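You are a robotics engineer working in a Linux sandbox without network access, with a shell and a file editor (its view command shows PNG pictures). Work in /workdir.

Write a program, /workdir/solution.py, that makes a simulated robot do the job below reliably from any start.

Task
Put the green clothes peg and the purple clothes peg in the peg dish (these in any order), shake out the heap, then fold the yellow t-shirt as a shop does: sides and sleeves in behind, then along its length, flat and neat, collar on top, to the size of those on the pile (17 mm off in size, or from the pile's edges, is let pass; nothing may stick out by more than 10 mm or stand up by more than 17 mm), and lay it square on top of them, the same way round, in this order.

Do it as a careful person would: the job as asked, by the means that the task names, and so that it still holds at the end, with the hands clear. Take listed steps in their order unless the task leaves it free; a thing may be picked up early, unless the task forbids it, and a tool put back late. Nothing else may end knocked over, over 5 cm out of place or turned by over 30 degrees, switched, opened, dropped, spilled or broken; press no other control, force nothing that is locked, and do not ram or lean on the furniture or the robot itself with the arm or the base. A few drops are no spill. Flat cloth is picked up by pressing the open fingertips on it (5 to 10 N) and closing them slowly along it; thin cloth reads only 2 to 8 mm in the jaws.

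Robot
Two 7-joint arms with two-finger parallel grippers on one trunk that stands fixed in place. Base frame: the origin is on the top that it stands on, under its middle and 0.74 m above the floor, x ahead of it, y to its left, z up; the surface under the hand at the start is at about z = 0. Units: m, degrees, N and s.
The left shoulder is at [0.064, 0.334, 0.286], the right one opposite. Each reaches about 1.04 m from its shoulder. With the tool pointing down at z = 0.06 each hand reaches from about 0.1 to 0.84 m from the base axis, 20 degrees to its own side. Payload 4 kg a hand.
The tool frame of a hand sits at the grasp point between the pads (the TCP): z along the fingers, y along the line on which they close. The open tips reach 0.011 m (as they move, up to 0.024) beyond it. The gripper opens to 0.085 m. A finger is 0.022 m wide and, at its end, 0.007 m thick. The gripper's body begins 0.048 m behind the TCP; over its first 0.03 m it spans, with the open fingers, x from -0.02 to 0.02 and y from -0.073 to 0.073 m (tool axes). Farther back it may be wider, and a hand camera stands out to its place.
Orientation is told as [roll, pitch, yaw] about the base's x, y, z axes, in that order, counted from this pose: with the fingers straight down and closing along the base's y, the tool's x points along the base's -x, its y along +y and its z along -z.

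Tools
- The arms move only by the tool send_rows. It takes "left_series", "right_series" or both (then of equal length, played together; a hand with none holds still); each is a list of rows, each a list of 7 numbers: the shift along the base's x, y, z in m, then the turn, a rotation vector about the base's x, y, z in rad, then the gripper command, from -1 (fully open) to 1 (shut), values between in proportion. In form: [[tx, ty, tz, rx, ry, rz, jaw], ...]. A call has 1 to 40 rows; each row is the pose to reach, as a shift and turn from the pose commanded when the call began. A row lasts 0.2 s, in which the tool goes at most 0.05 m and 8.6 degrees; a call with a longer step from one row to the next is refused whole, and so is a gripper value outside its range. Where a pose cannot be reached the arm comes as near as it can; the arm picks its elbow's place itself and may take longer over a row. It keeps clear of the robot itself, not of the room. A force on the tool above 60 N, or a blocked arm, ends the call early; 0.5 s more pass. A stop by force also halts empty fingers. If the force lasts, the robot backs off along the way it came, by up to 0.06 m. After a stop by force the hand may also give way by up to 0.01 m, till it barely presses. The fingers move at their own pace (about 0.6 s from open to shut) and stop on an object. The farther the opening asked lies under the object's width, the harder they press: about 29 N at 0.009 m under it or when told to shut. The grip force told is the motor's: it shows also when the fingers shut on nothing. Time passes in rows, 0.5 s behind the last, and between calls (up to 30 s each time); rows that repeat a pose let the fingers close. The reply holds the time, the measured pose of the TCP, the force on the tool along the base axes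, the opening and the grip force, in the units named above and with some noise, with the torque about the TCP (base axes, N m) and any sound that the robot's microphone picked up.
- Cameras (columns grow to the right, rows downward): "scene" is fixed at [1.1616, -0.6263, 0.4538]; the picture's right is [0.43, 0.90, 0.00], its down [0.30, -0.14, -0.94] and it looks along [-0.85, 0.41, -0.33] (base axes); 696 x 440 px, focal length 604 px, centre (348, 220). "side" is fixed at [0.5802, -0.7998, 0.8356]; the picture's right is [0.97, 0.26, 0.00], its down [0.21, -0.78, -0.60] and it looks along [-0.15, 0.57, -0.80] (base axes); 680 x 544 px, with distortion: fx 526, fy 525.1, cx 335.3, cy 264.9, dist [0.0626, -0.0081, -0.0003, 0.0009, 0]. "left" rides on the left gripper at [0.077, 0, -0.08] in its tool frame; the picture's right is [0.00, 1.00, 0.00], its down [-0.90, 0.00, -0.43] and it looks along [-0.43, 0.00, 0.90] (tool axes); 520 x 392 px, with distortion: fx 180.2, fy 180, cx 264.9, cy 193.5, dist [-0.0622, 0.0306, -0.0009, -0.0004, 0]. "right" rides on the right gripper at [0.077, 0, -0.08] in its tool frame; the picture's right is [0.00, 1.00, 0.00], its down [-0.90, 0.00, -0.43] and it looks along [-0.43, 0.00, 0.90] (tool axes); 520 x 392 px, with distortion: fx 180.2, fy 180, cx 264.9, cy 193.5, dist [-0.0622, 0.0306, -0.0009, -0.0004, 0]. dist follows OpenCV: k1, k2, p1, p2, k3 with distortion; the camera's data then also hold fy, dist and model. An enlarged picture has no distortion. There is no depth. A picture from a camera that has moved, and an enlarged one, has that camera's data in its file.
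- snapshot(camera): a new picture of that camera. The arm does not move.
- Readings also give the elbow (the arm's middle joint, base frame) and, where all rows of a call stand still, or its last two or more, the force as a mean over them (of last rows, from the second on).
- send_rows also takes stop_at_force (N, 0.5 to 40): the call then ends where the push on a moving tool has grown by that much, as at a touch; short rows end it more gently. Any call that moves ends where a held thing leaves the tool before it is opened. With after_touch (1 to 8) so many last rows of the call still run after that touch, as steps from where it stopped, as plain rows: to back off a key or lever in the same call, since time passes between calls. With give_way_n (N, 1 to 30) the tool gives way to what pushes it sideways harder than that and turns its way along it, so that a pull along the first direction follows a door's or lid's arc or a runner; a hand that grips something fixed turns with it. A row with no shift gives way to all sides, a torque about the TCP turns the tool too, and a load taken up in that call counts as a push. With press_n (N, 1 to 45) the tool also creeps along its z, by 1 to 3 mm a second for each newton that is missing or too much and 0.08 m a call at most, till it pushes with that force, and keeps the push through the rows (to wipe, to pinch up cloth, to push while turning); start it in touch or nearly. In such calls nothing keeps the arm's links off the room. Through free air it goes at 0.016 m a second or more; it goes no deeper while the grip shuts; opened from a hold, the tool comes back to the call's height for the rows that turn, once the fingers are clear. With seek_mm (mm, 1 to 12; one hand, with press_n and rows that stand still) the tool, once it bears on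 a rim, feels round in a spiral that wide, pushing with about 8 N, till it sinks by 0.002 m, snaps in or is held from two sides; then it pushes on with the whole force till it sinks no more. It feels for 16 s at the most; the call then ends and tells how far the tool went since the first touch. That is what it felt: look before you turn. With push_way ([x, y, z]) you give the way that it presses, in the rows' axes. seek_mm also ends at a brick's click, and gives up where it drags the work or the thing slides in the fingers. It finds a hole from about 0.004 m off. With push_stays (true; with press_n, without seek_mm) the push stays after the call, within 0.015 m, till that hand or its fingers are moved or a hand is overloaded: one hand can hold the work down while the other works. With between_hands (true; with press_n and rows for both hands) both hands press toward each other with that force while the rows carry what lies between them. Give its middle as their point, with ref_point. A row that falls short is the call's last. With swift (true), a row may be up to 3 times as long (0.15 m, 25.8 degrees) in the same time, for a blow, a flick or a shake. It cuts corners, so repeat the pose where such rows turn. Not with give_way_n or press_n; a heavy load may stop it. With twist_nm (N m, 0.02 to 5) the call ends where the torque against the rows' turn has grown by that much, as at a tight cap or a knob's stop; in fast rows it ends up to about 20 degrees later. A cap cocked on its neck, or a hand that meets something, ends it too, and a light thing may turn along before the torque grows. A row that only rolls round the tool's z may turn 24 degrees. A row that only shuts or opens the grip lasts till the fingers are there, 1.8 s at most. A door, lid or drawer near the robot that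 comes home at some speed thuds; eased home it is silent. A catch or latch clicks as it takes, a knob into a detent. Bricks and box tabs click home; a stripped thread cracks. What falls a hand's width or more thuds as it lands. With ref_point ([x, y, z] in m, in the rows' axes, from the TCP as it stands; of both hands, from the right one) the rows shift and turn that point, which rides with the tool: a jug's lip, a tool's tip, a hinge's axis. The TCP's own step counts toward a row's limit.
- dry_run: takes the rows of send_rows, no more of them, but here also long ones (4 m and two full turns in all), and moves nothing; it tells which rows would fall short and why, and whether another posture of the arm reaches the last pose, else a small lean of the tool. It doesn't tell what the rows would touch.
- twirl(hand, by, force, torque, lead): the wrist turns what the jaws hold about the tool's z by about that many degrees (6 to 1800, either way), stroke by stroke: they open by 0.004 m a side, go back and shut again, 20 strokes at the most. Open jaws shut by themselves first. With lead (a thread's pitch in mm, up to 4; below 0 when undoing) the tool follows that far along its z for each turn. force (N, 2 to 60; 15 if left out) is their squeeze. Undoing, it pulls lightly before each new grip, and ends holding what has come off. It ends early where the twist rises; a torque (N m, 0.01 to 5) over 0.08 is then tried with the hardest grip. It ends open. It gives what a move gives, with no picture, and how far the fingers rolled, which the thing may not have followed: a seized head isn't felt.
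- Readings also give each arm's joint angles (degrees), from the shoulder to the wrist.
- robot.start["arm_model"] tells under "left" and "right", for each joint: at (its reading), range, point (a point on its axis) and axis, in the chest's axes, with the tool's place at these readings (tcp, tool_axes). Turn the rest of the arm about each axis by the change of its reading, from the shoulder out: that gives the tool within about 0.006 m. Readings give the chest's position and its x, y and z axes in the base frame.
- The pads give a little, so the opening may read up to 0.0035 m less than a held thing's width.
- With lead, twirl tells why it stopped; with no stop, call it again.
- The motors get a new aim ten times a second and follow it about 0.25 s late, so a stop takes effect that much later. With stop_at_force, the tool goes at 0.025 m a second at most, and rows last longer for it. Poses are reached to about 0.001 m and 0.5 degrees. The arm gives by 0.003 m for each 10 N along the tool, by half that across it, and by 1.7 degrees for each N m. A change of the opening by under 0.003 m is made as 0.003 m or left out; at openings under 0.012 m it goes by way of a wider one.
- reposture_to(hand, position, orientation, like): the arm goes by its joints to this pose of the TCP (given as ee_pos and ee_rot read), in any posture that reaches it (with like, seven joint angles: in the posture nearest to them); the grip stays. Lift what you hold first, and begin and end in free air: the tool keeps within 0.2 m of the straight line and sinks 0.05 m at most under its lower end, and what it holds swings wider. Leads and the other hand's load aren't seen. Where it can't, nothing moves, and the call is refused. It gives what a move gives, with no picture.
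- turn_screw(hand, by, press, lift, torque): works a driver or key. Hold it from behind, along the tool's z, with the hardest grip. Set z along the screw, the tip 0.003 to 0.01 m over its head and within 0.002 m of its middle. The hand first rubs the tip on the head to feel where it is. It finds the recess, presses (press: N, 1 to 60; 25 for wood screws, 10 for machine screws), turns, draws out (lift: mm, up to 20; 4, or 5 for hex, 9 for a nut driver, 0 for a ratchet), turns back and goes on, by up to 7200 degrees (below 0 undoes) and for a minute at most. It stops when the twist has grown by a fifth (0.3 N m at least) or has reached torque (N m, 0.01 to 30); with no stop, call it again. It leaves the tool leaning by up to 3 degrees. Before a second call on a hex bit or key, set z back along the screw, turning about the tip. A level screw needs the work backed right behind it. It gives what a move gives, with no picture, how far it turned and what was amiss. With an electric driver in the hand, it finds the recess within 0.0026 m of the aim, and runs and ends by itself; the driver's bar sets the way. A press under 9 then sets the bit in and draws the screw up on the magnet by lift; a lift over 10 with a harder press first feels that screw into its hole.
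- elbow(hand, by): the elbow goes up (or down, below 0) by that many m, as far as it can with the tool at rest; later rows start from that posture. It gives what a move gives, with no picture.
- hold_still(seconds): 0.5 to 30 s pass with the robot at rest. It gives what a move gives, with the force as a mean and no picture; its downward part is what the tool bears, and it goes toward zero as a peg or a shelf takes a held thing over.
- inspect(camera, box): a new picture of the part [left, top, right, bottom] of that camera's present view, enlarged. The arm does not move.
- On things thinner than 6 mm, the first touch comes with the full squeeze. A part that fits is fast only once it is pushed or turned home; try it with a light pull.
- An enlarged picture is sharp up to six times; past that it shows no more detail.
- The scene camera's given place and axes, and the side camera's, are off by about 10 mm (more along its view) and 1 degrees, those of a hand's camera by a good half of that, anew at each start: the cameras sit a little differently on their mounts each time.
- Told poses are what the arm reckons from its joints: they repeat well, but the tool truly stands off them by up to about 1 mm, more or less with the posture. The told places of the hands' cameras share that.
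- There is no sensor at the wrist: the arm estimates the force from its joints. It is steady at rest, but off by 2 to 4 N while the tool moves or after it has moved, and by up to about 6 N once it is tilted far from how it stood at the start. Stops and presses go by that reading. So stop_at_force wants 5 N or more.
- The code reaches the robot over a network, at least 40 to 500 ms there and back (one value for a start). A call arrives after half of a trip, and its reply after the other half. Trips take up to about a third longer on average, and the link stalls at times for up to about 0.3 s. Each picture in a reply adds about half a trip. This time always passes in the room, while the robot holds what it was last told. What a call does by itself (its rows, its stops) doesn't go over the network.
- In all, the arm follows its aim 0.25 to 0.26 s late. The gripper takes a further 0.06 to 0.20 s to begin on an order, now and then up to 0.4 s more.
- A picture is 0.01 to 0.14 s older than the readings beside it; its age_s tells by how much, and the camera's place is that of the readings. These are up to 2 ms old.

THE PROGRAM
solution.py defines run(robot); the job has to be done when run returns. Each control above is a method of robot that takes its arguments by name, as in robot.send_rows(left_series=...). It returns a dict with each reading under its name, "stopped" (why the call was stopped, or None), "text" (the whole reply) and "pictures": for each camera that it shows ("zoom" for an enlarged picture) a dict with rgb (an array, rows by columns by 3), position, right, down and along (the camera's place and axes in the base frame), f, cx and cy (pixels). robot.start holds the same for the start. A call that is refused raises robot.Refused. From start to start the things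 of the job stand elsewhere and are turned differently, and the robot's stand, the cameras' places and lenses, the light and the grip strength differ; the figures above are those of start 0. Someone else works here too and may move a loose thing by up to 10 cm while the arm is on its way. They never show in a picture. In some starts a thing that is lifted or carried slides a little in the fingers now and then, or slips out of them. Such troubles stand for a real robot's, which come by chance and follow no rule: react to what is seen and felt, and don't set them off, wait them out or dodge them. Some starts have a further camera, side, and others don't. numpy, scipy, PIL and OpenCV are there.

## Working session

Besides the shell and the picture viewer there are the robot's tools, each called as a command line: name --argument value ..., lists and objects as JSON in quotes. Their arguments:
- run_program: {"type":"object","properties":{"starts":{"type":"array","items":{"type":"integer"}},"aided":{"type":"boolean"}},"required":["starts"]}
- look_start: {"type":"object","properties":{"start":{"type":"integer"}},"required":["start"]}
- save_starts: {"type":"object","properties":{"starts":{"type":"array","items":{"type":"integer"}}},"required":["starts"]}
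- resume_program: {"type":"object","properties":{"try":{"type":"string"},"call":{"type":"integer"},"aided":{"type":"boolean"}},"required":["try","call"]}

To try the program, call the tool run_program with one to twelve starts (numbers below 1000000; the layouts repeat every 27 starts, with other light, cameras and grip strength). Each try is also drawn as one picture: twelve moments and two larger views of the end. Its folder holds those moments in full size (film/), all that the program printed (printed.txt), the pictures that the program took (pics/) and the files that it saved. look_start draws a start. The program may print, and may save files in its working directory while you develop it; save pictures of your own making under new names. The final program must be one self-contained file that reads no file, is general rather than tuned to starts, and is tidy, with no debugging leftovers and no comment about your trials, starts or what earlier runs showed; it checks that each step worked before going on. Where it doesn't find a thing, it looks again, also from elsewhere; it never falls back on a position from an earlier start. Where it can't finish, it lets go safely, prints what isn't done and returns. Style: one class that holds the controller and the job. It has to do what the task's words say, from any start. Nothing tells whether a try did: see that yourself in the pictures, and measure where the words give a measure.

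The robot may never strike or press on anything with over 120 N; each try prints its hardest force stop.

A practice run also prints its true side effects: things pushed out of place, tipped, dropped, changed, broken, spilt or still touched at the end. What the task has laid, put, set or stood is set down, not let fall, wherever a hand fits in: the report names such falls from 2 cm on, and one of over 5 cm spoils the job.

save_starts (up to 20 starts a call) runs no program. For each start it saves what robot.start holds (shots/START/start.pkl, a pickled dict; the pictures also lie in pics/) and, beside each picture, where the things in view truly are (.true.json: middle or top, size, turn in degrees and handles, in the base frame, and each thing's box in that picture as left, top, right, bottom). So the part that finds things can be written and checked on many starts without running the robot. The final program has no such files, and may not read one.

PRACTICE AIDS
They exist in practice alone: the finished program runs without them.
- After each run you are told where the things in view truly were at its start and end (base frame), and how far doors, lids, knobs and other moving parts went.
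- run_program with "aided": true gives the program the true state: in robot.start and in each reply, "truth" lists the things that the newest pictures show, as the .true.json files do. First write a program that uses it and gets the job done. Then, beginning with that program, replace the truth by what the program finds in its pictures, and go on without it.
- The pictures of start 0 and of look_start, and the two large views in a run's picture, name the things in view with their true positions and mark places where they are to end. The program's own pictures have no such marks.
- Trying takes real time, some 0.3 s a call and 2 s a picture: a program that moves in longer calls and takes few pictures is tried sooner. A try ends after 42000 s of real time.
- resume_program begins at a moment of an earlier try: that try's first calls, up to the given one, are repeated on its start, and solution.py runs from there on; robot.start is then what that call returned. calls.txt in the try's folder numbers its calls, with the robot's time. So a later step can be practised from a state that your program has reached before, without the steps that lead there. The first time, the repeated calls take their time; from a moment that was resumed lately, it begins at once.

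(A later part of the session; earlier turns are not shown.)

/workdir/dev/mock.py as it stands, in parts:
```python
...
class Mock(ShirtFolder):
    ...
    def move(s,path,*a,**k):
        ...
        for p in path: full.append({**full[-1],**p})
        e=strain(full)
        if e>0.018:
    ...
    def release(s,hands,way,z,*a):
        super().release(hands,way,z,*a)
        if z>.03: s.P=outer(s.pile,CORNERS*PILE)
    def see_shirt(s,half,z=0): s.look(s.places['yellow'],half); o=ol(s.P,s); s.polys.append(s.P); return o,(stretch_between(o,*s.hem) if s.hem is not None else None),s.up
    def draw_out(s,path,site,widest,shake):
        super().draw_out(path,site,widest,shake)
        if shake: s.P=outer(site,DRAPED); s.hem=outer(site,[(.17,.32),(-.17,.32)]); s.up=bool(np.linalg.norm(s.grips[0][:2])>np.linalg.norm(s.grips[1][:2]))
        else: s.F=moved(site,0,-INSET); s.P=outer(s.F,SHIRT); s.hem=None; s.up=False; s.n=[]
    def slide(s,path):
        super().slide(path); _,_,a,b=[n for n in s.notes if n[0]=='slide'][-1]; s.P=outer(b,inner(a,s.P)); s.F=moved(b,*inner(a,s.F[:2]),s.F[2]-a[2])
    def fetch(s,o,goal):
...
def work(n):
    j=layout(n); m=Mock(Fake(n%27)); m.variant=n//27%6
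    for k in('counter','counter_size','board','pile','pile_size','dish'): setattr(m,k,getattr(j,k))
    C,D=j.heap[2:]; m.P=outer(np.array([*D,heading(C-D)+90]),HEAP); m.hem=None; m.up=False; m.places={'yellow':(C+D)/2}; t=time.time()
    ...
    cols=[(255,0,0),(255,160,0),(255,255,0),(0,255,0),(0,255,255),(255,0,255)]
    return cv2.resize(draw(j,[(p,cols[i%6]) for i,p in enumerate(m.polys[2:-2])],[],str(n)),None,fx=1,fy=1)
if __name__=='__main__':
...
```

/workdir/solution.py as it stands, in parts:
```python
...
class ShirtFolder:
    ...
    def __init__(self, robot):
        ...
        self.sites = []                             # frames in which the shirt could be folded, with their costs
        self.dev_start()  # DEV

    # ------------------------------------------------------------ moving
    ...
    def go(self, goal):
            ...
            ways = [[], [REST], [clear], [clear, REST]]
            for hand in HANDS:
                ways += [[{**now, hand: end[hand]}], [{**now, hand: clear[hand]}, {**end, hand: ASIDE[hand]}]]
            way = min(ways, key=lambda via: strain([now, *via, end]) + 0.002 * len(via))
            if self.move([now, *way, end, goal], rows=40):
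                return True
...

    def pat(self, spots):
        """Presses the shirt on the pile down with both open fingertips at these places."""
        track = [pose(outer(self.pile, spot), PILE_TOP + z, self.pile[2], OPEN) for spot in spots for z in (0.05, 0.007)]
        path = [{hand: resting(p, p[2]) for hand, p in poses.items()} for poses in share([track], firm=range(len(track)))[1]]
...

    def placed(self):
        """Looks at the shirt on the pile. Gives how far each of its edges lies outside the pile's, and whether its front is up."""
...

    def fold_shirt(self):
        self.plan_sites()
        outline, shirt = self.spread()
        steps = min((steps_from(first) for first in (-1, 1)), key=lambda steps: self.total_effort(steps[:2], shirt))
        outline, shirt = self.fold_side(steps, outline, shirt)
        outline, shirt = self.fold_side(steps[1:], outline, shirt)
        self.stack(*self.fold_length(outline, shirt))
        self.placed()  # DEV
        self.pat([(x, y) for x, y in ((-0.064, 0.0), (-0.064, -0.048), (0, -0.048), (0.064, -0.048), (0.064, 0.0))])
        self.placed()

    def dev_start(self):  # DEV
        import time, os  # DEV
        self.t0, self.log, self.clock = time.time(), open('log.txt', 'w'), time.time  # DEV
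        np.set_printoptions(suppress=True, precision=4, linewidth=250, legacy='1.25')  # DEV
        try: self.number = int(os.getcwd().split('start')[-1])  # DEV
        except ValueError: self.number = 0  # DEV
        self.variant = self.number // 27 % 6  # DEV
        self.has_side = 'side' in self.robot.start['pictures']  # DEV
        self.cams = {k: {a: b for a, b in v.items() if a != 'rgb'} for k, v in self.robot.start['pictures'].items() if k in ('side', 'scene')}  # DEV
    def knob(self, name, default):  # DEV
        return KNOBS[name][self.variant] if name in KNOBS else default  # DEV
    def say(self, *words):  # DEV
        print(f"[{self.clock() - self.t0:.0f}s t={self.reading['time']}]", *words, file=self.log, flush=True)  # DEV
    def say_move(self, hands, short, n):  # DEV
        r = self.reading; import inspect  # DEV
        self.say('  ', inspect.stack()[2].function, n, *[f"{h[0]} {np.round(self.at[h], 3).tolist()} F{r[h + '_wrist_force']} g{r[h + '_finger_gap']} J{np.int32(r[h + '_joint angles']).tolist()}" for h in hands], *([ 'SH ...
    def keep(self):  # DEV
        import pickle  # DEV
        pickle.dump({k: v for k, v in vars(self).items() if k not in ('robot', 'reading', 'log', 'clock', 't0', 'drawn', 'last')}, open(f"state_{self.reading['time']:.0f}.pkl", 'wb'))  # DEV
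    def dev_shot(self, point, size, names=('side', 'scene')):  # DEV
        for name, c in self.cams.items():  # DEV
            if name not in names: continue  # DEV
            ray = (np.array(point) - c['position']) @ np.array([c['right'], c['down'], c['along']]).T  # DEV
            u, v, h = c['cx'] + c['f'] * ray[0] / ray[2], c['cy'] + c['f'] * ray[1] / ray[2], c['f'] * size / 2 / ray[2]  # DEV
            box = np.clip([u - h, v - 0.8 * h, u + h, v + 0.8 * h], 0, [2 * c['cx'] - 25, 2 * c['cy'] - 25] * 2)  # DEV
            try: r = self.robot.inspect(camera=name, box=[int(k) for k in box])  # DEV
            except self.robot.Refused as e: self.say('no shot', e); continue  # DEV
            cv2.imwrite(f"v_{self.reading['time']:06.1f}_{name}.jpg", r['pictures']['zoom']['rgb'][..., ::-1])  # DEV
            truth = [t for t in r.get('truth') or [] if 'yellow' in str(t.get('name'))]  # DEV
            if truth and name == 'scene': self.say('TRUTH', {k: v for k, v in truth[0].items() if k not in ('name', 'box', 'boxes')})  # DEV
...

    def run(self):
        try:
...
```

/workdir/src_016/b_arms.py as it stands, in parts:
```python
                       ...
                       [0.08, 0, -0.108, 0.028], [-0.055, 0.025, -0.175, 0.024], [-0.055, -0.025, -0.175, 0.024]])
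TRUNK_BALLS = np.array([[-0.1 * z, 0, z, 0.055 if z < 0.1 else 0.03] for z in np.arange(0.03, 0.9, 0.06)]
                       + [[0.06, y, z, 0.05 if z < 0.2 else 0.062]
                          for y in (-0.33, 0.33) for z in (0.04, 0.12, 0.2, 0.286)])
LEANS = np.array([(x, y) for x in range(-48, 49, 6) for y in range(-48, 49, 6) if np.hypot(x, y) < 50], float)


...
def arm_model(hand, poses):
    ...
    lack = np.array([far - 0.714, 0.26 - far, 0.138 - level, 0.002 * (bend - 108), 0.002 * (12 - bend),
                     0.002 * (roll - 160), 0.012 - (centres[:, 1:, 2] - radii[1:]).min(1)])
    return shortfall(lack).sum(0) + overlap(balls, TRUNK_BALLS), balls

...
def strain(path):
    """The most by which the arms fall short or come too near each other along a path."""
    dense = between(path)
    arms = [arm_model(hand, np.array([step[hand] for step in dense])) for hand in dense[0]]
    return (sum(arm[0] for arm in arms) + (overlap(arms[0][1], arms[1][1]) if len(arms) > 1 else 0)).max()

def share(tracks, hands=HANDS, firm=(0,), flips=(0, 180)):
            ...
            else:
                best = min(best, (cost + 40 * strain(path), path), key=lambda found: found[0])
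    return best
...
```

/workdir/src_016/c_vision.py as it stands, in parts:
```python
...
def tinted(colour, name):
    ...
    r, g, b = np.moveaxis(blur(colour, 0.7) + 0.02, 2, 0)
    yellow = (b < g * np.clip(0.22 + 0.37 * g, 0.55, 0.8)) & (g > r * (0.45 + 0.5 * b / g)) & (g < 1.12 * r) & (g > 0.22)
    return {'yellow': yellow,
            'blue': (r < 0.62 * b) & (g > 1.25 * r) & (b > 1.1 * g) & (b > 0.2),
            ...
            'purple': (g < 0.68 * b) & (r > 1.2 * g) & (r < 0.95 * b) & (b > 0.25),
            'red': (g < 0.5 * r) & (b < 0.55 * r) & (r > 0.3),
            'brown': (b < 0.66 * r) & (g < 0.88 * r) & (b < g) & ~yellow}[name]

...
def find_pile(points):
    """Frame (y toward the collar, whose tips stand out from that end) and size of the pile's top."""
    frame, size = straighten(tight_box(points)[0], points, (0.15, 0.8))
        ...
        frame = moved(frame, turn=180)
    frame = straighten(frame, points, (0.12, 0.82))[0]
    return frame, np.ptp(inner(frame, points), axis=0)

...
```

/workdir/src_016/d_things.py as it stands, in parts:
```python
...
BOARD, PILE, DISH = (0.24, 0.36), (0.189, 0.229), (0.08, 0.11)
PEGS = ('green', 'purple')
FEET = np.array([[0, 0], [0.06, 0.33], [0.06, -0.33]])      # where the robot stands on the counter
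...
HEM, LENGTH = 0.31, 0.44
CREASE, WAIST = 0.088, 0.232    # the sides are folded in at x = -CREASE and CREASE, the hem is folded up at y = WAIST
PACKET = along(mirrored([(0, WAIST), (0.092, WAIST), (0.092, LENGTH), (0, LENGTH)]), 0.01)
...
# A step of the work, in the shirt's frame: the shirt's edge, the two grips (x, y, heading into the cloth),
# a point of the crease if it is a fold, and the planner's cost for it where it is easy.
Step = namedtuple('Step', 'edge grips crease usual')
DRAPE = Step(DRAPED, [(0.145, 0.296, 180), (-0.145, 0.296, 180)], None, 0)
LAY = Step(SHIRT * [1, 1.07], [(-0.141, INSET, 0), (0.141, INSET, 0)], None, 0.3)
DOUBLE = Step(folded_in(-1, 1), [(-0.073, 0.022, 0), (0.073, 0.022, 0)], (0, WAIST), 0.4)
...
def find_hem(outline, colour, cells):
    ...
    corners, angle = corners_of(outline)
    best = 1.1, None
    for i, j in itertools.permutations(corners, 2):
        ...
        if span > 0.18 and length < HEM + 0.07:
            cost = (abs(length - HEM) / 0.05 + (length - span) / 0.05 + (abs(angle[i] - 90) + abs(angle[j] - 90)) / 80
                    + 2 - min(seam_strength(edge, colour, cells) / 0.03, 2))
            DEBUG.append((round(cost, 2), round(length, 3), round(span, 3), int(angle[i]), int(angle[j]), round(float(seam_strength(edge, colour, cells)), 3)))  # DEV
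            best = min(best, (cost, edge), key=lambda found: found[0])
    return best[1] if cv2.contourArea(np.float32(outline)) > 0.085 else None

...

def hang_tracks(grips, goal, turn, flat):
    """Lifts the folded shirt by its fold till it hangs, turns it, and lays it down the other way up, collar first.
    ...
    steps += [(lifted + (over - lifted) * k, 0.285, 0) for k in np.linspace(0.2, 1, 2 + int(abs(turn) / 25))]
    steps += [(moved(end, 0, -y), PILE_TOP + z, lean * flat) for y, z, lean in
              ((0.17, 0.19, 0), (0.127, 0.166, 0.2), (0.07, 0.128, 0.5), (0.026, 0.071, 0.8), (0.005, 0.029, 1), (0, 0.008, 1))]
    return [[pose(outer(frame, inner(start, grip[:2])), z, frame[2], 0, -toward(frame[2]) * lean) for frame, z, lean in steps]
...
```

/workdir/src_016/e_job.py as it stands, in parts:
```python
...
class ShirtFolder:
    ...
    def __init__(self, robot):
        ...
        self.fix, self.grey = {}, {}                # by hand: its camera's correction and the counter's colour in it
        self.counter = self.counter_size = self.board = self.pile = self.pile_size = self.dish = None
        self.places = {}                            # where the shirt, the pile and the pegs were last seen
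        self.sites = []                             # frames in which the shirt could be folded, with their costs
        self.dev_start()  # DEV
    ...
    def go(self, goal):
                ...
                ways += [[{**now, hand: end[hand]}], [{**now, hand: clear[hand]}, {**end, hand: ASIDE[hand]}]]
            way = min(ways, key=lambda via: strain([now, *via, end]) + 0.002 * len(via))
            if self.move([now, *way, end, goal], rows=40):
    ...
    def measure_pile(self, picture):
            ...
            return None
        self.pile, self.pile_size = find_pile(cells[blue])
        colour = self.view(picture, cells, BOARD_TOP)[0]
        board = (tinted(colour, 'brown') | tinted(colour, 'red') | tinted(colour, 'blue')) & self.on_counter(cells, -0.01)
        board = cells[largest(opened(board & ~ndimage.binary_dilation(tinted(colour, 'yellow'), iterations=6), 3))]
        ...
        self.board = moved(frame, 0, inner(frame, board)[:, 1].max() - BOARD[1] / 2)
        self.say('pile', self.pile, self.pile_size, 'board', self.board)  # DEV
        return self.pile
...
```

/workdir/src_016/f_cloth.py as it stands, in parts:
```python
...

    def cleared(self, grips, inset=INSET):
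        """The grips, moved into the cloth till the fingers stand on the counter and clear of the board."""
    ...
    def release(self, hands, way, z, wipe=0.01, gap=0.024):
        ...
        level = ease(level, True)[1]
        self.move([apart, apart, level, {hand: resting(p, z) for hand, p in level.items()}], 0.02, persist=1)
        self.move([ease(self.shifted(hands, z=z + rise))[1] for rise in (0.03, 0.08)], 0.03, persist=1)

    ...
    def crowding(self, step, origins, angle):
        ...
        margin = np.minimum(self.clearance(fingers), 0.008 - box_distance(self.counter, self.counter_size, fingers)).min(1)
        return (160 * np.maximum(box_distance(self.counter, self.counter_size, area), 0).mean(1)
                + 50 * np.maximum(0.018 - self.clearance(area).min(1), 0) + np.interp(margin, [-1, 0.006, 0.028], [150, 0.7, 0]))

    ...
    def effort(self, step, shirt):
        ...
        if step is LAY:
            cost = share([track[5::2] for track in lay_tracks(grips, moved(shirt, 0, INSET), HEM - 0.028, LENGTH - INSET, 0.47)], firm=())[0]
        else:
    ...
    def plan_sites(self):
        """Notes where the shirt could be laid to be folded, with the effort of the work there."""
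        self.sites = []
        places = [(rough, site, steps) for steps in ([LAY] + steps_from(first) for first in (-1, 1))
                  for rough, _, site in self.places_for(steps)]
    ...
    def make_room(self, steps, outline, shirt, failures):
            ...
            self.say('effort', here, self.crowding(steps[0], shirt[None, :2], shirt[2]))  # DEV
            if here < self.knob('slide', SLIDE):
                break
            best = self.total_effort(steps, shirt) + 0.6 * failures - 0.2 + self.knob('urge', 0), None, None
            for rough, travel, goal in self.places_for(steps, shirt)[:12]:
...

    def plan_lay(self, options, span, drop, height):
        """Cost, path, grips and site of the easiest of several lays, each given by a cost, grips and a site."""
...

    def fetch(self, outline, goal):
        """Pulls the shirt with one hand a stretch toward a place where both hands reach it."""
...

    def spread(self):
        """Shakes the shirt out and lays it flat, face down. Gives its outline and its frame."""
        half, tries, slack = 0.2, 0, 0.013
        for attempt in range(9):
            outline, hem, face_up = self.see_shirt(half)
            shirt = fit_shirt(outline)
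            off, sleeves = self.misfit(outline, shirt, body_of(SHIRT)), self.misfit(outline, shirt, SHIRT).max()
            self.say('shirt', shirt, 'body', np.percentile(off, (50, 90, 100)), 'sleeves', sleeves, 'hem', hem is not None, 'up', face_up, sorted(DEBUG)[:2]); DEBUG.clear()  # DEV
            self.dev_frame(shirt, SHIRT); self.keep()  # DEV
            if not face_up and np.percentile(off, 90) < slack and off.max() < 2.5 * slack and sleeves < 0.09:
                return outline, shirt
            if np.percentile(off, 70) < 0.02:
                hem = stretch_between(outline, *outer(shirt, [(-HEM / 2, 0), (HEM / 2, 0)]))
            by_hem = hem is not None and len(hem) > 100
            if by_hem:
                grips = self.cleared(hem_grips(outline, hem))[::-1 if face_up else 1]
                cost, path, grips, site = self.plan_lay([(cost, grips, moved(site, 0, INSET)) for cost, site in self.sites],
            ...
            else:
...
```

View /workdir/view/cat.png

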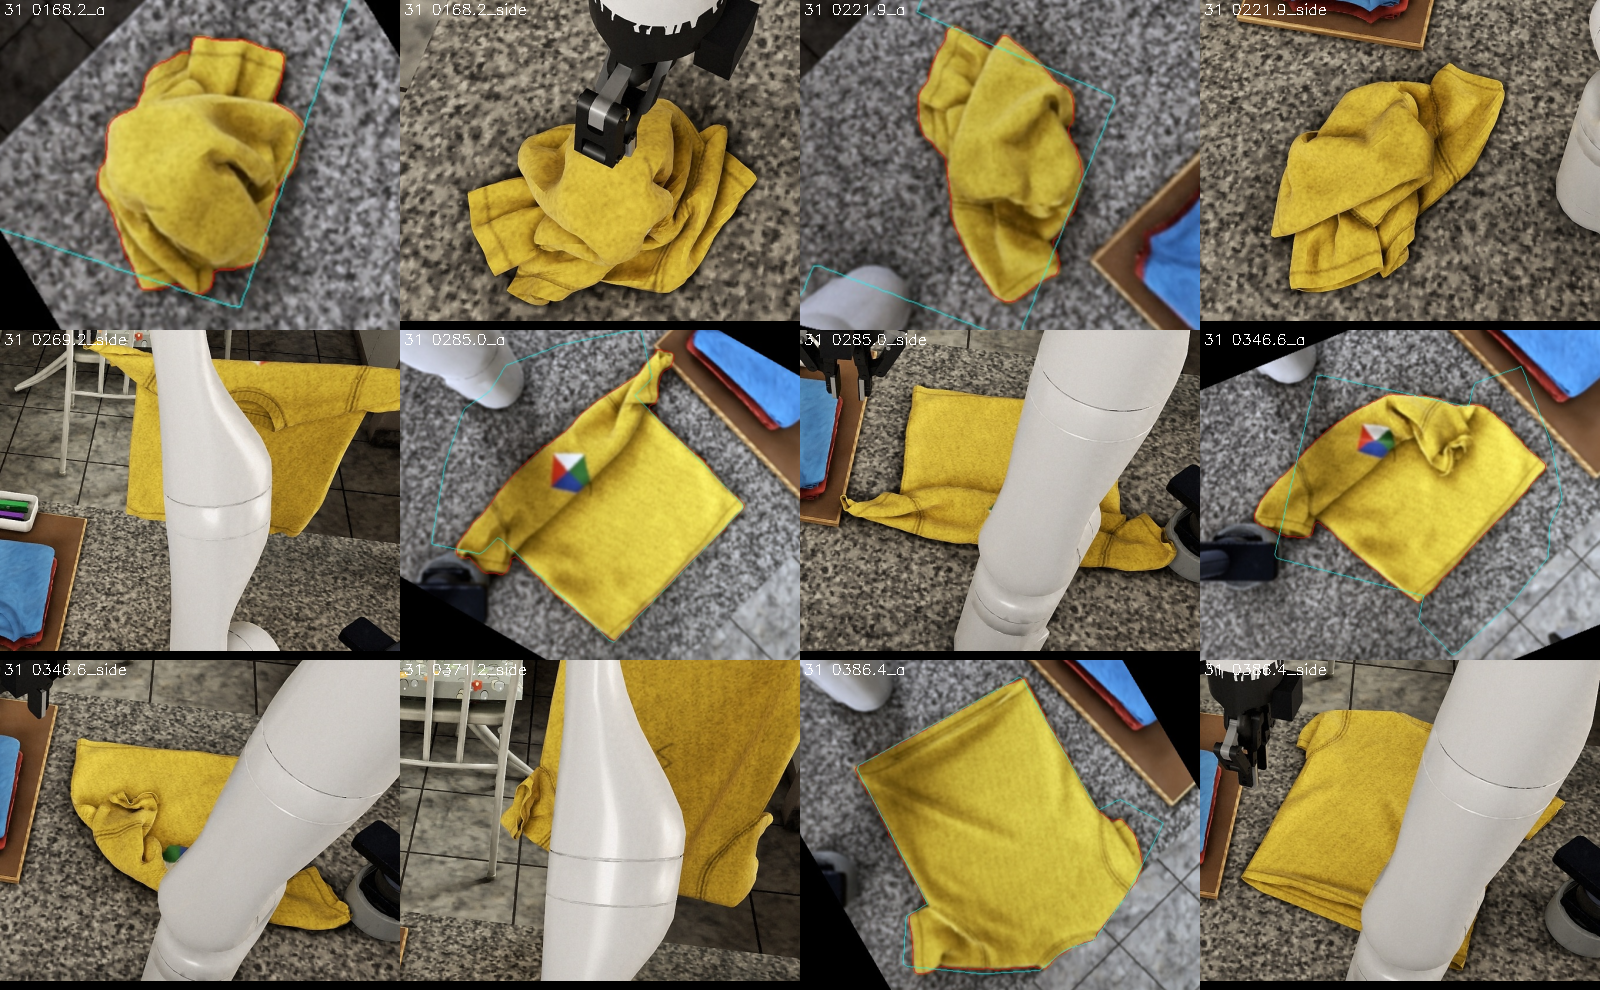

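```bash
cd /workdir/dev; cat ed.py; cat > e17.py <<'E'
from ed import *
# ---- arms
sub(B,"""LEANS = np.array([(x, y) for x in range(-48, 49, 6) for y in range(-48, 49, 6) if np.hypot(x, y) < 50], float)""",
"""LEANS = np.array([(x, y) for x in range(-48, 49, 6) for y in range(-48, 49, 6) if np.hypot(x, y) < 50]
                 + [toward(angle) * lean for angle in range(0, 360, 15) for lean in (56, 64)])""")
sub(B,"0.055 if z < 0.1 else 0.03]","0.058 if z < 0.1 else 0.038]")
sub(B,"""                     0.002 * (roll - 160), 0.012 - (centres[:, 1:, 2] - radii[1:]).min(1)])
    return shortfall(lack).sum(0) + overlap(balls, TRUNK_BALLS), balls""",
"""                     0.002 * (roll - 160), 0.002 * (np.hypot(*poses[:, 3:5].T) - 54), 0.012 - (centres[:, 1:, 2] - radii[1:]).min(1)])
    return shortfall(lack).sum(0) + 2.5 * overlap(balls, TRUNK_BALLS), balls""")
sub(B,'''"""The most by which the arms fall short or come too near each other along a path."""''','''"""By how much the arms fall short or come too near each other at each step along a path."""''')
sub(B,"""    return (sum(arm[0] for arm in arms) + (overlap(arms[0][1], arms[1][1]) if len(arms) > 1 else 0)).max()""",
"""    return sum(arm[0] for arm in arms) + (overlap(arms[0][1], arms[1][1]) if len(arms) > 1 else 0)""")
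sub(B,"40 * strain(path), path)","40 * strain(path).max(), path)")
sub(J,"strain([now, *via, end]) + 0.002 * len(via))","np.linalg.norm(strain([now, *via, end])) + 0.003 * len(via))")
# ---- board from the pile
cut(J,"        colour = self.view(picture, cells, BOARD_TOP)[0]\n","        self.say('pile'","        self.board = moved(self.pile, *BOARD_UNDER_PILE)\n")
sub(J,"self.pile, self.pile_size = find_pile(cells[blue])","self.pile = find_pile(cells[blue])")
sub(J,"self.pile, self.pile_size, 'board'","self.pile, 'board'")
sub(J,"self.pile = self.pile_size = self.dish","self.pile = self.dish")
sub(V,'''"""Frame (y toward the collar, whose tips stand out from that end) and size of the pile's top."""''','''"""Frame of the pile's top, its y axis toward the collar, whose tips stand out from that end."""''')
sub(V,"""    frame = straighten(frame, points, (0.12, 0.82))[0]
    return frame, np.ptp(inner(frame, points), axis=0)""","""    return straighten(frame, points, (0.12, 0.82))[0]""")
sub(V,"""            'red': (g < 0.5 * r) & (b < 0.55 * r) & (r > 0.3),
            'brown': (b < 0.66 * r) & (g < 0.88 * r) & (b < g) & ~yellow}[name]""","""            'red': (g < 0.5 * r) & (b < 0.55 * r) & (r > 0.3)}[name]""")
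sub(V,"""    yellow = (b < g * np.clip(0.22 + 0.37 * g, 0.55, 0.8)) & (g > r * (0.45 + 0.5 * b / g)) & (g < 1.12 * r) & (g > 0.22)
    return {'yellow': yellow,""","""    return {'yellow': (b < g * np.clip(0.22 + 0.37 * g, 0.55, 0.8)) & (g > r * (0.45 + 0.5 * b / g)) & (g < 1.12 * r) & (g > 0.22),""")
sub(D,"PEGS = ('green'","BOARD_UNDER_PILE = (-0.002, -0.049, -1.4)       # the board's frame in that of the pile on its end\nPEGS = ('green'")
# ---- steps and hem
sub(D,"""# a point of the crease if it is a fold, and the planner's cost for it where it is easy.
Step = namedtuple('Step', 'edge grips crease usual')
DRAPE = Step(DRAPED, [(0.145, 0.296, 180), (-0.145, 0.296, 180)], None, 0)
LAY = Step(SHIRT * [1, 1.07], [(-0.141, INSET, 0), (0.141, INSET, 0)], None, 0.3)""",
"""# a point of the crease if it is a fold, the planner's cost for it where it is easy, and, if the shirt is drawn
# out on the counter, how far apart the hands are, how far it hangs down from them and how high they lift it.
Step = namedtuple('Step', 'edge grips crease usual hang', defaults=[None])
DRAPE = Step(DRAPED, [(0.145, 0.296, 180), (-0.145, 0.296, 180)], None, 0, (0.468, 0.30, 0.42))
LAY = Step(SHIRT * [1, 1.07], [(-0.141, INSET, 0), (0.141, INSET, 0)], None, 0.3, (HEM - 0.024, LENGTH - INSET, 0.47))""")
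sub(D,"best = 1.1, None","best = 1.3, None")
sub(D,"""(abs(length - HEM) / 0.05 + (length - span) / 0.05 + (abs(angle[i] - 90) + abs(angle[j] - 90)) / 80
                    + 2 - min(seam_strength(edge, colour, cells) / 0.03, 2))""","""(abs(length - HEM - 0.004) / 0.03 + (length - span) / 0.05 + (abs(angle[i] - 90) + abs(angle[j] - 90)) / 80
                    + max(1.2 - 20 * seam_strength(edge, colour, cells), 0))""")
sub(D,"    return best[1] if cv2.contourArea(np.float32(outline)) > 0.085 else None","    return best[1]")
sub(D,"WAIST = 0.088, 0.232 ","WAIST = 0.088, 0.229 ")
sub(D,"def hang_tracks(grips, goal, turn, flat):","def hang_tracks(grips, goal, turn):")
sub(D,"""PILE_TOP + z, lean * flat) for y, z, lean in
              ((0.17, 0.19, 0), (0.127, 0.166, 0.2), (0.07, 0.128, 0.5), (0.026, 0.071, 0.8), (0.005, 0.029, 1), (0, 0.008, 1))]""",
"""PILE_TOP + z, lean) for y, z, lean in
              ((0.17, 0.19, 0), (0.127, 0.166, 5), (0.07, 0.128, 12), (0.026, 0.071, 20), (0.005, 0.029, 25), (0, 0.008, 25))]""")
# ---- cloth
sub(F,"    def cleared(self",'''    def above(self, p, z):
        """The pose with its fingertips at height z over what lies under the cloth there."""
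        return resting(p, z + self.top_at(np.array([*(p[:2] + toward(p[5] + 90) * p[6] / 2), p[5] + 90]), p[6]))

    def cleared(self''')
sub(F,"""        self.move([apart, apart, level, {hand: resting(p, z) for hand, p in level.items()}], 0.02, persist=1)
        self.move([ease(self.shifted(hands, z=z + rise))[1] for rise in (0.03, 0.08)], 0.03, persist=1)""",
"""        down = {hand: self.above(p, z) for hand, p in level.items()}
        level = {hand: changed(p, z=max(p[2], down[hand][2])) for hand, p in level.items()}
        self.move([apart, apart, level, down], 0.02, persist=1)
        self.move([ease(self.shifted(hands, (0, 0, rise)))[1] for rise in (0.03, 0.08)], 0.03, persist=1)""")
sub(F,"""        return (160 * np.maximum(box_distance(self.counter, self.counter_size, area), 0).mean(1)
                + 50 * np.maximum(0.018 - self.clearance(area).min(1), 0) + np.interp(margin, [-1, 0.006, 0.028], [150, 0.7, 0]))""",
"""        cost = (160 * np.maximum(box_distance(self.counter, self.counter_size, area), 0).mean(1)
                + 50 * np.maximum(0.012 - self.clearance(area).min(1), 0) + np.interp(margin, [-1, 0.004, 0.024], [150, 0.7, 0]))
        if step.hang:       # the hands pass along two lines, which have to keep away from the robot's feet
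            lines = [(side * step.hang[0] / 2, y) for side in (-1, 1) for y in np.arange(-0.03, step.hang[1] + 0.05, 0.03)]
            lines = origins[:, None] + outer(np.array([0, 0, angle]), lines)
            cost += 40 * np.maximum(0.125 - np.linalg.norm(lines[:, :, None] - FEET, axis=-1).min((1, 2)), 0)
        return cost""")
sub(F,"moved(shirt, 0, INSET), HEM - 0.028, LENGTH - INSET, 0.47)], firm=())[0]","moved(shirt, 0, INSET), *LAY.hang)], firm=())[0]")
sub(F,"""        self.sites = []
        places =""","""        self.sites, self.drapes = [], [(cost, site) for cost, _, site in self.places_for([DRAPE])]
        places =""")
sub(J,"        self.sites = []                             # frames in which the shirt could be folded, with their costs",
      "        self.sites, self.drapes = [], []            # costs and frames of places to fold the shirt, and to first lay it out")
sub(F,"here < self.knob('slide', SLIDE)","here < SLIDE")
sub(F," - 0.2 + self.knob('urge', 0), None"," - 0.2, None")
cut(F,"    def plan_lay(","    def fetch(",'''    def plan_lay(self, step, grips, shunned):
        """Path, grips and site of the easiest way to draw the shirt out. No path if the grips are hard to reach."""
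        if step is LAY:
            options = [(cost, grips, moved(site, 0, INSET)) for cost, site in self.sites]
        else:
            options = [(cost + abs(wrap(site[2] - self.sites[0][1][2])) / 90 + 2 * swap, grips[::-1] if swap else grips, site)
                       for swap in (0, 1) for cost, site in self.drapes]
        best = 20, None, None, None
        for cost, grips, site in sorted(options, key=lambda option: option[0]):
            cost += 3 * sum(np.allclose(site, other) for other in shunned)
            if cost < min(best[0], 12):
                more, path = share(lay_tracks(grips, site, *step.hang))
                best = min(best, (cost + more, path, grips, site), key=lambda found: found[0])
        self.say('lay', best[0], best[2], best[3])  # DEV
        if best[1] and ease({hand: changed(p, lean=(0, 0)) for hand, p in best[1][0].items()}, True)[0] < 1.2:
            return best[1:]
        return None, None, None

    def draw_out(self, step, path, site):
        """Lifts the pinched shirt, pulls it taut, shakes it if it was crumpled and draws it out. False if the arms got stuck."""
        lifted = self.move(path[1:4], 0.04, persist=1) and self.holds_cloth(HANDS)
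        across = unit(path[3]['left'][:2] - path[3]['right'][:2])

        def apart(poses, span):
            middle = (poses['left'][:2] + poses['right'][:2]) / 2
            poses = {hand: changed(poses[hand], xy=middle + across * side * span / 2, lean=(0, 0)) for hand, side in zip(HANDS, (1, -1))}
            return ease({hand: changed(p, z=max(p[2], self.above(p, 0.005)[2])) for hand, p in poses.items()})[1]

        if lifted:
            self.move([apart(path[3], step.hang[0] + 0.012)], 0.02, stop_at_force=5)
        span = np.linalg.norm(self.at['left'][:2] - self.at['right'][:2]) - 0.012
        self.say('span', span + 0.012)  # DEV
        top = apart(path[3], span)
        self.move([top])
        if lifted and step is DRAPE:
            down = {hand: changed(p, (*-toward(site[2]) * 0.04, -0.07)) for hand, p in top.items()}
            self.move([down, top] * 3 + [top] * 2, swift=True)
        self.dev_shot(top['left'][:3] / 2 + top['right'][:3] / 2 - [0, 0, 0.22], 0.65)  # DEV
        laid = self.move([apart(poses, span) for poses in path[5:-1]], 0.035, persist=2)
        self.release(HANDS, site[2] + 180, 0.004, 0.025)
        self.places['yellow'] = outer(site, (0, 0.45 * step.hang[1]))
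        return laid

''')
cut(F,"    def spread(","    # ------------------------------------------------------------ folding it",'''    def spread(self):
        """Shakes the shirt out and lays it flat, face down. Gives its outline and its frame."""
        goal, done, shunned = outer(self.sites[0][1], (0, LENGTH / 2)), [], []
        for attempt in range(10):
            outline, hem, face_up = self.see_shirt(0.3 if attempt else 0.2)
            shirt, slack = fit_shirt(outline), 0.013 + 0.003 * done.count('hem')
            off, sleeves = self.misfit(outline, shirt, body_of(SHIRT)), self.misfit(outline, shirt, SHIRT).max()
            self.say('shirt', shirt, 'body', np.percentile(off, (50, 90, 100)), 'sleeves', sleeves, 'hem', hem is not None, 'up', face_up, sorted(DEBUG)[:2]); DEBUG.clear()  # DEV
            self.dev_frame(shirt, SHIRT); self.keep()  # DEV
            if not face_up and np.percentile(off, 90) < slack and off.max() < 2.5 * slack and sleeves < 0.09:
                return outline, shirt
            if np.percentile(off, 70) < 0.02:
                hem = stretch_between(outline, *outer(shirt, [(-HEM / 2, 0), (HEM / 2, 0)]))
            holds = [(DRAPE, tip_grips(outline, done.count('tips') // 2 + rank), INSET + 0.004) for rank in range(4)]
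            if 'tips' in done and hem is not None and len(hem) > 100:
                holds.insert(0, (LAY, hem_grips(outline, hem)[::1 if face_up else -1], INSET))
            for step, grips, inset in holds[:1 if np.linalg.norm(outline.mean(0) - goal) > 0.2 else None]:
                path, grips, site = self.plan_lay(step, self.cleared(grips, inset), shunned)
                if path:
                    done.append('hem' if step is LAY else 'tips')
                    if self.pinch(path, grips, outline, inset) and not self.draw_out(step, path, site):
                        shunned.append(site)
                    break
            else:
                self.fetch(outline, goal)
        raise RuntimeError('the shirt does not lie flat')

''')
sub(F," + self.knob('shorter', 0)","")
sub(F,"self.knob('deep', DEEP)","DEEP",4)
sub(F,"way, self.knob('flat', 25))","way)")
cut(F,"            if self.pinch(path, grips, outline, DEEP, 10):","            outline, shirt = self.follow(shirt, PACKET)\n            self.expect(outline, shirt, PACKET, 0.024, 'it and",
"""            if self.pinch(path, grips, outline, DEEP, 10) and self.turn_over(path, shirt):
                return
""")
sub(F,"    def stack(self",'''    def turn_over(self, path, shirt):
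        """Carries the pinched shirt over the pile and lays it down. If a hand loses it, puts it back and gives False."""
        for start, end in (1, 2), (2, len(path) - 5):
            self.move(path[start:end], 0.035, persist=1)
            if not self.holds_cloth(HANDS):
                self.move(path[end - 1:0:-1] + [{hand: resting(p, 0.008) for hand, p in path[0].items()}], 0.035, persist=1)
                self.release(HANDS, shirt[2] + 180, 0.005)
                return False
        self.dev_shot(path[-6]['left'][:3] / 2 + path[-6]['right'][:3] / 2 - [0, 0, 0.12], 0.45)  # DEV
        self.move(path[-5:], 0.03, persist=1)
        self.release(HANDS, self.pile[2] + 180, 0.004, 0.018)
        self.places['yellow'] = self.pile[:2]
        return True

    def stack(self''')
E
sed -n 1,40p ed.py >/dev/null; grep -n "self.knob('deep', DEEP)" ../src/f_cloth.py | wc -l
```

```text
import re
D='/workdir/src/d_things.py'; F='/workdir/src/f_cloth.py'; B='/workdir/src/b_arms.py'; J='/workdir/src/e_job.py'; Z='/workdir/src/z_run.py'; Y='/workdir/src/y_dev.py'; V='/workdir/src/c_vision.py'
def sub(f,a,b,n=1):
    s=open(f).read(); assert a in s,(f,a); open(f,'w').write(s.replace(a,b) if n==0 else s.replace(a,b,n))
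def cut(f,a,b,new):
    s=open(f).read(); i=s.index(a); j=s.index(b,i) if b else len(s); open(f,'w').write(s[:i]+new+s[j:])
def knobs(text):
    s=open(Z).read(); open(Z,'w').write(re.sub(r'KNOBS = .*','KNOBS = dict('+text+')  # DEV',s))
3
```

```bash
cd /workdir/dev; sed -i 's/\[::1 if face_up else -1\]/[::-1 if face_up else 1]/' e17.py; cat >> e17.py <<'E'
cut(F,"    def placed(self):",None,'''    def check_pile(self):
        """Looks whether the shirt lies front up on the pile, with its edges over the pile's."""
        outline, _, face_up = self.see_shirt(0.18)
        sides, y = sides_of(outline, self.pile, -0.08, 0.06), inner(self.pile, outline)[:, 1]
        edges = np.array([np.median(sides, 0), [np.percentile(y, 5), y.max()]]) * [-1, 1] - np.array(PILE)[:, None] / 2
        self.say('placed', edges.ravel(), face_up, np.int32(sides[::2].T * 1000).tolist(), inner(self.pile, outline).min(0), inner(self.pile, outline).max(0)); self.keep()  # DEV
        self.dev_stereo(PILE_TOP + 0.025)  # DEV
        if not face_up or np.abs(edges).max() > 0.02:
            raise RuntimeError('the shirt does not lie square on the pile')
        print(f'The shirt lies on the pile, its edges within {1000 * np.abs(edges).max():.0f} mm of the others.')
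''')
sub(F,'''    def pat(self, spots):
        """Presses the shirt on the pile down with both open fingertips at these places."""
        track = [pose(outer(self.pile, spot), PILE_TOP + z, self.pile[2], OPEN) for spot in spots for z in (0.05, 0.007)]''',
'''    def pat(self):
        """Presses the shirt on the pile flat with the open fingertips where it is thickest."""
        spots = (-0.064, 0), (-0.064, -0.048), (0, -0.048), (0.064, -0.048), (0.064, 0)
        track = [pose(outer(self.pile, spot), PILE_TOP + z, self.pile[2], OPEN) for spot in spots for z in (0.05, 0.007)]''')
sub(J,"""        self.dev_start()  # DEV
""","""        for hand in HANDS:
            self.sync(hand, OPEN)
        self.dev_start()  # DEV
""")
cut(Z,"    def run(self):","KNOBS",'''    def fold_shirt(self):
        """Takes the shirt from however it lies to the top of the pile."""
        self.find('blue', 0.24, PILE_TOP, self.measure_pile)
        self.plan_sites()
        outline, shirt = self.spread()
        steps = min((steps_from(first) for first in (-1, 1)), key=lambda steps: self.total_effort(steps[:2], shirt))
        outline, shirt = self.fold_side(steps, outline, shirt)
        outline, shirt = self.fold_side(steps[1:], outline, shirt)
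        outline, shirt = self.fold_length(outline, shirt)
        if self.knob('again', 0) and not hasattr(self, 'again'): self.again = 1; raise RuntimeError('test')  # DEV
        self.stack(outline, shirt)
        self.pat()
        self.check_pile()

    def tidy_shirt(self):
        """Folds the shirt onto the pile, from the beginning again if it gets out of shape."""
        for tries_left in 2, 1, 0:
            try:
                return self.fold_shirt()
            except (RuntimeError, ValueError, IndexError) as trouble:
                self.say('TROUBLE', __import__('traceback').format_exc())  # DEV
                if not tries_left:
                    raise
                print(f'Beginning the shirt again: {trouble}.')
                self.withdraw()

    def withdraw(self):
        """Sets down whatever a hand still holds and takes both hands clear."""
        for hand in HANDS:
            if self.at[hand][6] < 0.001 and self.holds_cloth([hand]):
                self.move([{hand: self.above(self.at[hand], 0.004)}], stop_at_force=8)
                self.move([self.shifted([hand], gap=0.03)] * 3)
        self.go(REST)

    def run(self):
        todo = ['putting the pegs in the dish', 'folding the shirt onto the pile']
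        try:
            self.home()
            self.survey()
            self.find('blue', 0.24, PILE_TOP, self.measure_pile)
            self.keep()  # DEV
            for step in self.tidy_pegs, self.tidy_shirt:
                step()
                todo.pop(0)
        except Exception as trouble:
            self.say('TROUBLE', __import__('traceback').format_exc())  # DEV
            print(f'Not done: {" and ".join(todo)} ({trouble}).')
        self.withdraw()
        print(f'took {self.clock() - self.t0:.0f} s', '.' * 1300)  # DEV


''')
E
python3 e17.py; cd ..; python3 dev/build.py; python3 -m pyflakes solution.py 2>/dev/null | head; grep -n "knob" src/*.py | grep -v DEV; cat dev/fake.py | head -50
```

```text
1518 lines
"""kinematic stand-in for the robot: checks that a script runs and that its rows are legal"""
import pickle,json,sys,os,runpy,numpy as np
from scipy.spatial.transform import Rotation as Rot
class Fake:
    class Refused(Exception): pass
    def __init__(s,n,**over):
        s.start=pickle.load(open(f'/workdir/shots/{n}/start.pkl','rb')); s.start['truth']=json.load(open(f'/workdir/shots/{n}/pics/000_side.true.json'))['things']; s.start.update(over)
        s.st=dict(s.start); s.t=0
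    def out(s): r=dict(s.st); r['time']=round(s.t,1); return r
    def send_rows(s,**k):
        for h in('left','right'):
            rows=k.get(h+'_series')
            if rows is None: continue
            assert 1<=len(rows)<=40
            R=np.array([[0]*7]+rows,float); m=3 if k.get('swift') else 1
            assert np.linalg.norm(np.diff(R[:,:3],axis=0),axis=1).max()<=0.05*m
            Q=Rot.from_rotvec(R[:,3:6]); assert np.degrees((Q[1:]*Q[:-1].inv()).magnitude()).max()<=8.6*m
            s.st[h+'_ee_pos']=np.round(s.st[h+'_ee_pos']+R[-1,:3],4).tolist()
            s.st[h+'_ee_rot']=(Q[-1]*Rot.from_euler('xyz',s.st[h+'_ee_rot'],degrees=True)).as_euler('xyz',degrees=True).tolist(); n=len(rows)
        s.t+=n*0.2+0.6; return s.out()
    def dry_run(s,**k): return dict(text='fine')
    def reposture_to(s,hand,position,orientation,like=None):
        s.st[hand+'_ee_pos']=position; s.st[hand+'_ee_rot']=orientation; s.st[hand+'_joint angles']=like; return s.out()
    def snapshot(s,camera): return s.out()
    def inspect(s,camera,box): r=s.out(); r['pictures']={'zoom':r['pictures'][camera]}; return r
    def hold_still(s,seconds): return s.out()
if __name__=='__main__':
    for a in sys.argv[2:]:
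        d=f'/tmp/x_start{a}'; os.makedirs(d,exist_ok=True); os.chdir(d)
        runpy.run_path('/workdir/solution.py')['run'](Fake(int(sys.argv[1])))
```

```bash
cd /workdir/dev; python3 - <<'E'
from ed import *
sub(Z,"""        self.find('blue', 0.24, PILE_TOP, self.measure_pile)
        self.plan_sites()""","        self.plan_sites()")
sub(Z,"        for tries_left in 2, 1, 0:","        self.find('blue', 0.24, PILE_TOP, self.measure_pile)\n        for tries_left in 2, 1, 0:")
M='/workdir/dev/mock.py'
sub(M,"e=strain(full)","e=strain(full).max()")
sub(M,"if z>.03: s.P","if a==(0.018,): s.P")
sub(M,"""    def draw_out(s,path,site,widest,shake):
        super().draw_out(path,site,widest,shake)
""","""    def knob(s,a,b): return b
    def check_pile(s): pass
    def draw_out(s,step,path,site):
        super().draw_out(step,path,site); shake=step is DRAPE
""")
sub(M,"s.up=False; s.n=[]\n","s.up=False; s.n=[]\n        return True\n")
sub(M,"'pile','pile_size','dish'","'pile','dish'")
sub(M,"m.polys[2:-2]","m.polys[1:]")
E
cd ..; python3 dev/build.py; (export OMP_NUM_THREADS=1; timeout 560 python3 dev/mock.py 1 2 8 20 4 21 7 26 2>&1 | cut -c1-700)
```

```text
1518 lines
1 0 ok 94s T151 S[(2.63, -150), (2.74, -180), (2.76, -150)] | lay 1.4 A-90 | lay 3.2 A-150 | e0.4 | fold 0.1 | e7.2 | SLIDE 0.7 79mm 15deg | e0.1 | fold 0.2 | e0.1 | fold 0.7 | e0.1 | Z 1.6
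2 -45 ok 136s T161 S[(2.68, 150), (2.68, 150), (2.76, 45)] | lay 1.7 A-150 | lay 3.6 A-135 | e0.4 | fold 0.1 | e6.6 | SLIDE 2.0 106mm 0deg | go!4/40 l0 r0 o20 | e0.1 | fold 0.2 | e0.3 | fold 0.9 | release!7/8 l26 r0 o1 | release!0/5 l26 r0 o1 | e1.2 | SLIDE 1.0 none | Z 2.7
20 -45 ok 157s T152 S[(1.33, 150), (1.33, 150), (1.64, -135)] | lay 0.7 A135 | lay 1.9 A150 | e0.3 | fold 1.0 | e-0.1 | fold 0.0 | e0.1 | fold 0.6 | e102.6 | SLIDE 1.2 49mm 45deg | e0.8 | Z 2.3
8 45 ok 217s T183 S[(1.78, 135), (1.78, 135), (1.98, -45)] | lay 7.1 A45 | fetch 0.2 | lay 3.1 A45 | lay 2.5 A135 | e0.1 | fold 0.3 | e0.5 | fold 0.1 | e0.1 | fold 0.6 | e7.9 | SLIDE 4.1 82mm 90deg | e3.1 | SLIDE 1.8 63mm 59deg | e1.3 | SLIDE 1.1 none | Z 2.8
4 45 ok 82s T183 S[(2.05, -60), (2.07, -60), (2.97, -120)] | lay 5.3 A45 | fetch 0.4 | lay 2.5 A45 | release!5/9 l58 r0 o0 | go!5/16 l47 r0 o0 | lay 2.8 A-60 | e0.2 | fold 0.4 | e2.0 | SLIDE 1.0 121mm 15deg | e0.3 | fold 0.6 | e0.0 | fold 0.6 | e0.0 | Z 1.5
21 0 ok 102s T181 S[(6.16, 30), (6.16, 30), (6.24, 165)] | lay 1.4 A0 | lay 7.6 A30 | e6.3 | SLIDE 7.6 31mm 0deg | e3.7 | SLIDE 6.3 none | fold 0.2 | e6.6 | SLIDE 2.1 92mm -15deg | e-0.1 | fold 0.0 | e7.3 | SLIDE 1.7 67mm 15deg | e0.5 | fold 0.9 | e0.7 | Z 2.2 | turn_over!1/5 l26 r0 o1 | release!7/8 l1 r16 o1 | release!0/5 l1 r16 o1
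7 0 ok 96s T175 S[(5.11, -150), (5.11, -150), (5.9, 45)] | lay 2.5 A0 | lay 6.9 A-150 | e3.4 | SLIDE 3.2 98mm -30deg | e0.1 | fold 0.2 | e3.3 | SLIDE 3.2 55mm 0deg | e1.8 | SLIDE 2.8 none | fold 0.8 | e0.4 | fold 1.0 | release!4/5 l3 r14 o11 | release!0/6 l3 r14 o11 | e0.8 | Z 2.3
26 0 ok 88s T192 S[(6.59, -150), (6.59, -150), (7.0, 45)] | lay 2.6 A0 | lay 8.1 A-150 | e3.3 | SLIDE 3.8 114mm -30deg | e0.6 | fold 0.2 | e7.4 | SLIDE 3.6 60mm 0deg | e1.7 | SLIDE 2.5 24mm 0deg | e1.0 | fold 0.8 | e0.6 | fold 1.1 | release!4/10 l54 r3 o11 | go!4/26 l90 r0 o0 | e0.9 | Z 2.4
```

```bash
cd /workdir; (export OMP_NUM_THREADS=1; V=1 timeout 560 python3 dev/mock.py 4 26 21 7 2>&1 | cut -c1-400)
```

```text
('STRAIN', 'release', '5/9 l58 r0 o0') {'left': array([  0.036,   0.155,   0.013,   6.603,  10.303, 226.037,   0.024]), 'right': array([  0.367,  -0.176,   0.005,   0.   ,   0.   , 226.037,   0.024])}
('STRAIN', 'go', '5/16 l47 r0 o0') {'left': array([  0.122,   0.197,   0.19 ,  31.815,   0.576, 214.527,   0.039]), 'right': array([  0.337,  -0.12 ,   0.214,   1.484,   1.341, 225.052,   0.039])}
4 45 ok 83s T183 S[(2.05, -60), (2.07, -60), (2.97, -120)] | lay 5.3 A45 | fetch 0.4 | lay 2.5 A45 | release!5/9 l58 r0 o0 | go!5/16 l47 r0 o0 | lay 2.8 A-60 | e0.2 | fold 0.4 | e2.0 | SLIDE 1.0 121mm 15deg | e0.3 | fold 0.6 | e0.0 | fold 0.6 | e0.0 | Z 1.5
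('STRAIN', 'release', '4/10 l54 r3 o11') {'left': array([  0.08 ,   0.192,   0.023,   2.003,  18.   , 269.992,   0.024]), 'right': array([  0.08 ,   0.046,   0.029, -28.33 ,  12.671,  89.992,   0.024])}
('STRAIN', 'go', '4/26 l90 r0 o0') {'left': array([  0.124,   0.209,   0.171,  35.541,  15.226, 256.147,   0.033]), 'right': array([  0.124,  -0.007,   0.171, -25.387, -15.227, 103.839,   0.033])}
26 0 ok 94s T192 S[(6.59, -150), (6.59, -150), (7.0, 45)] | lay 2.6 A0 | lay 8.1 A-150 | e3.3 | SLIDE 3.8 114mm -30deg | e0.6 | fold 0.2 | e7.4 | SLIDE 3.6 60mm 0deg | e1.7 | SLIDE 2.5 24mm 0deg | e1.0 | fold 0.8 | e0.6 | fold 1.1 | release!4/10 l54 r3 o11 | go!4/26 l90 r0 o0 | e0.9 | Z 2.4
('STRAIN', 'turn_over', '1/5 l26 r0 o1') {'left': array([  0.351,   0.249,   0.026,   6.499,   3.743, 299.938,   0.   ]), 'right': array([  0.413,   0.142,   0.031, -10.718,  33.639, 299.938,   0.   ])}
('STRAIN', 'release', '7/8 l1 r16 o1') {'left': array([  0.464,  -0.204,   0.06 , -11.883,  -1.67 , 188.   ,   0.024]), 'right': array([  0.342,  -0.222,   0.06 ,  11.883,   1.67 , 188.   ,   0.024])}
('STRAIN', 'release', '0/5 l1 r16 o1') {'left': array([  0.464,  -0.204,   0.06 , -11.883,  -1.67 , 188.   ,   0.024]), 'right': array([  0.342,  -0.222,   0.06 ,  11.883,   1.67 , 188.   ,   0.024])}
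21 0 ok 107s T181 S[(6.16, 30), (6.16, 30), (6.24, 165)] | lay 1.4 A0 | lay 7.6 A30 | e6.3 | SLIDE 7.6 31mm 0deg | e3.7 | SLIDE 6.3 none | fold 0.2 | e6.6 | SLIDE 2.1 92mm -15deg | e-0.1 | fold 0.0 | e7.3 | SLIDE 1.7 67mm 15deg | e0.5 | fold 0.9 | e0.7 | Z 2.2 | turn_over!1/5 l26 r0 o1 | release!7/8 l1 r16 o1 | release!0/5 l1 r16 o1
('STRAIN', 'release', '4/5 l3 r14 o11') {'left': array([  0.086,   0.192,   0.012, -11.998,  18.001, 269.993,   0.024]), 'right': array([  0.086,   0.046,   0.015, -23.998,  18.003,  89.993,   0.024])}
('STRAIN', 'release', '0/6 l3 r14 o11') {'left': array([  0.086,   0.192,   0.012, -11.998,  18.001, 269.993,   0.024]), 'right': array([  0.086,   0.046,   0.015, -23.998,  18.003,  89.993,   0.024])}
7 0 ok 99s T175 S[(5.11, -150), (5.11, -150), (5.9, 45)] | lay 2.5 A0 | lay 6.9 A-150 | e3.4 | SLIDE 3.2 98mm -30deg | e0.1 | fold 0.2 | e3.3 | SLIDE 3.2 55mm 0deg | e1.8 | SLIDE 2.8 none | fold 0.8 | e0.4 | fold 1.0 | release!4/5 l3 r14 o11 | release!0/6 l3 r14 o11 | e0.8 | Z 2.3
```

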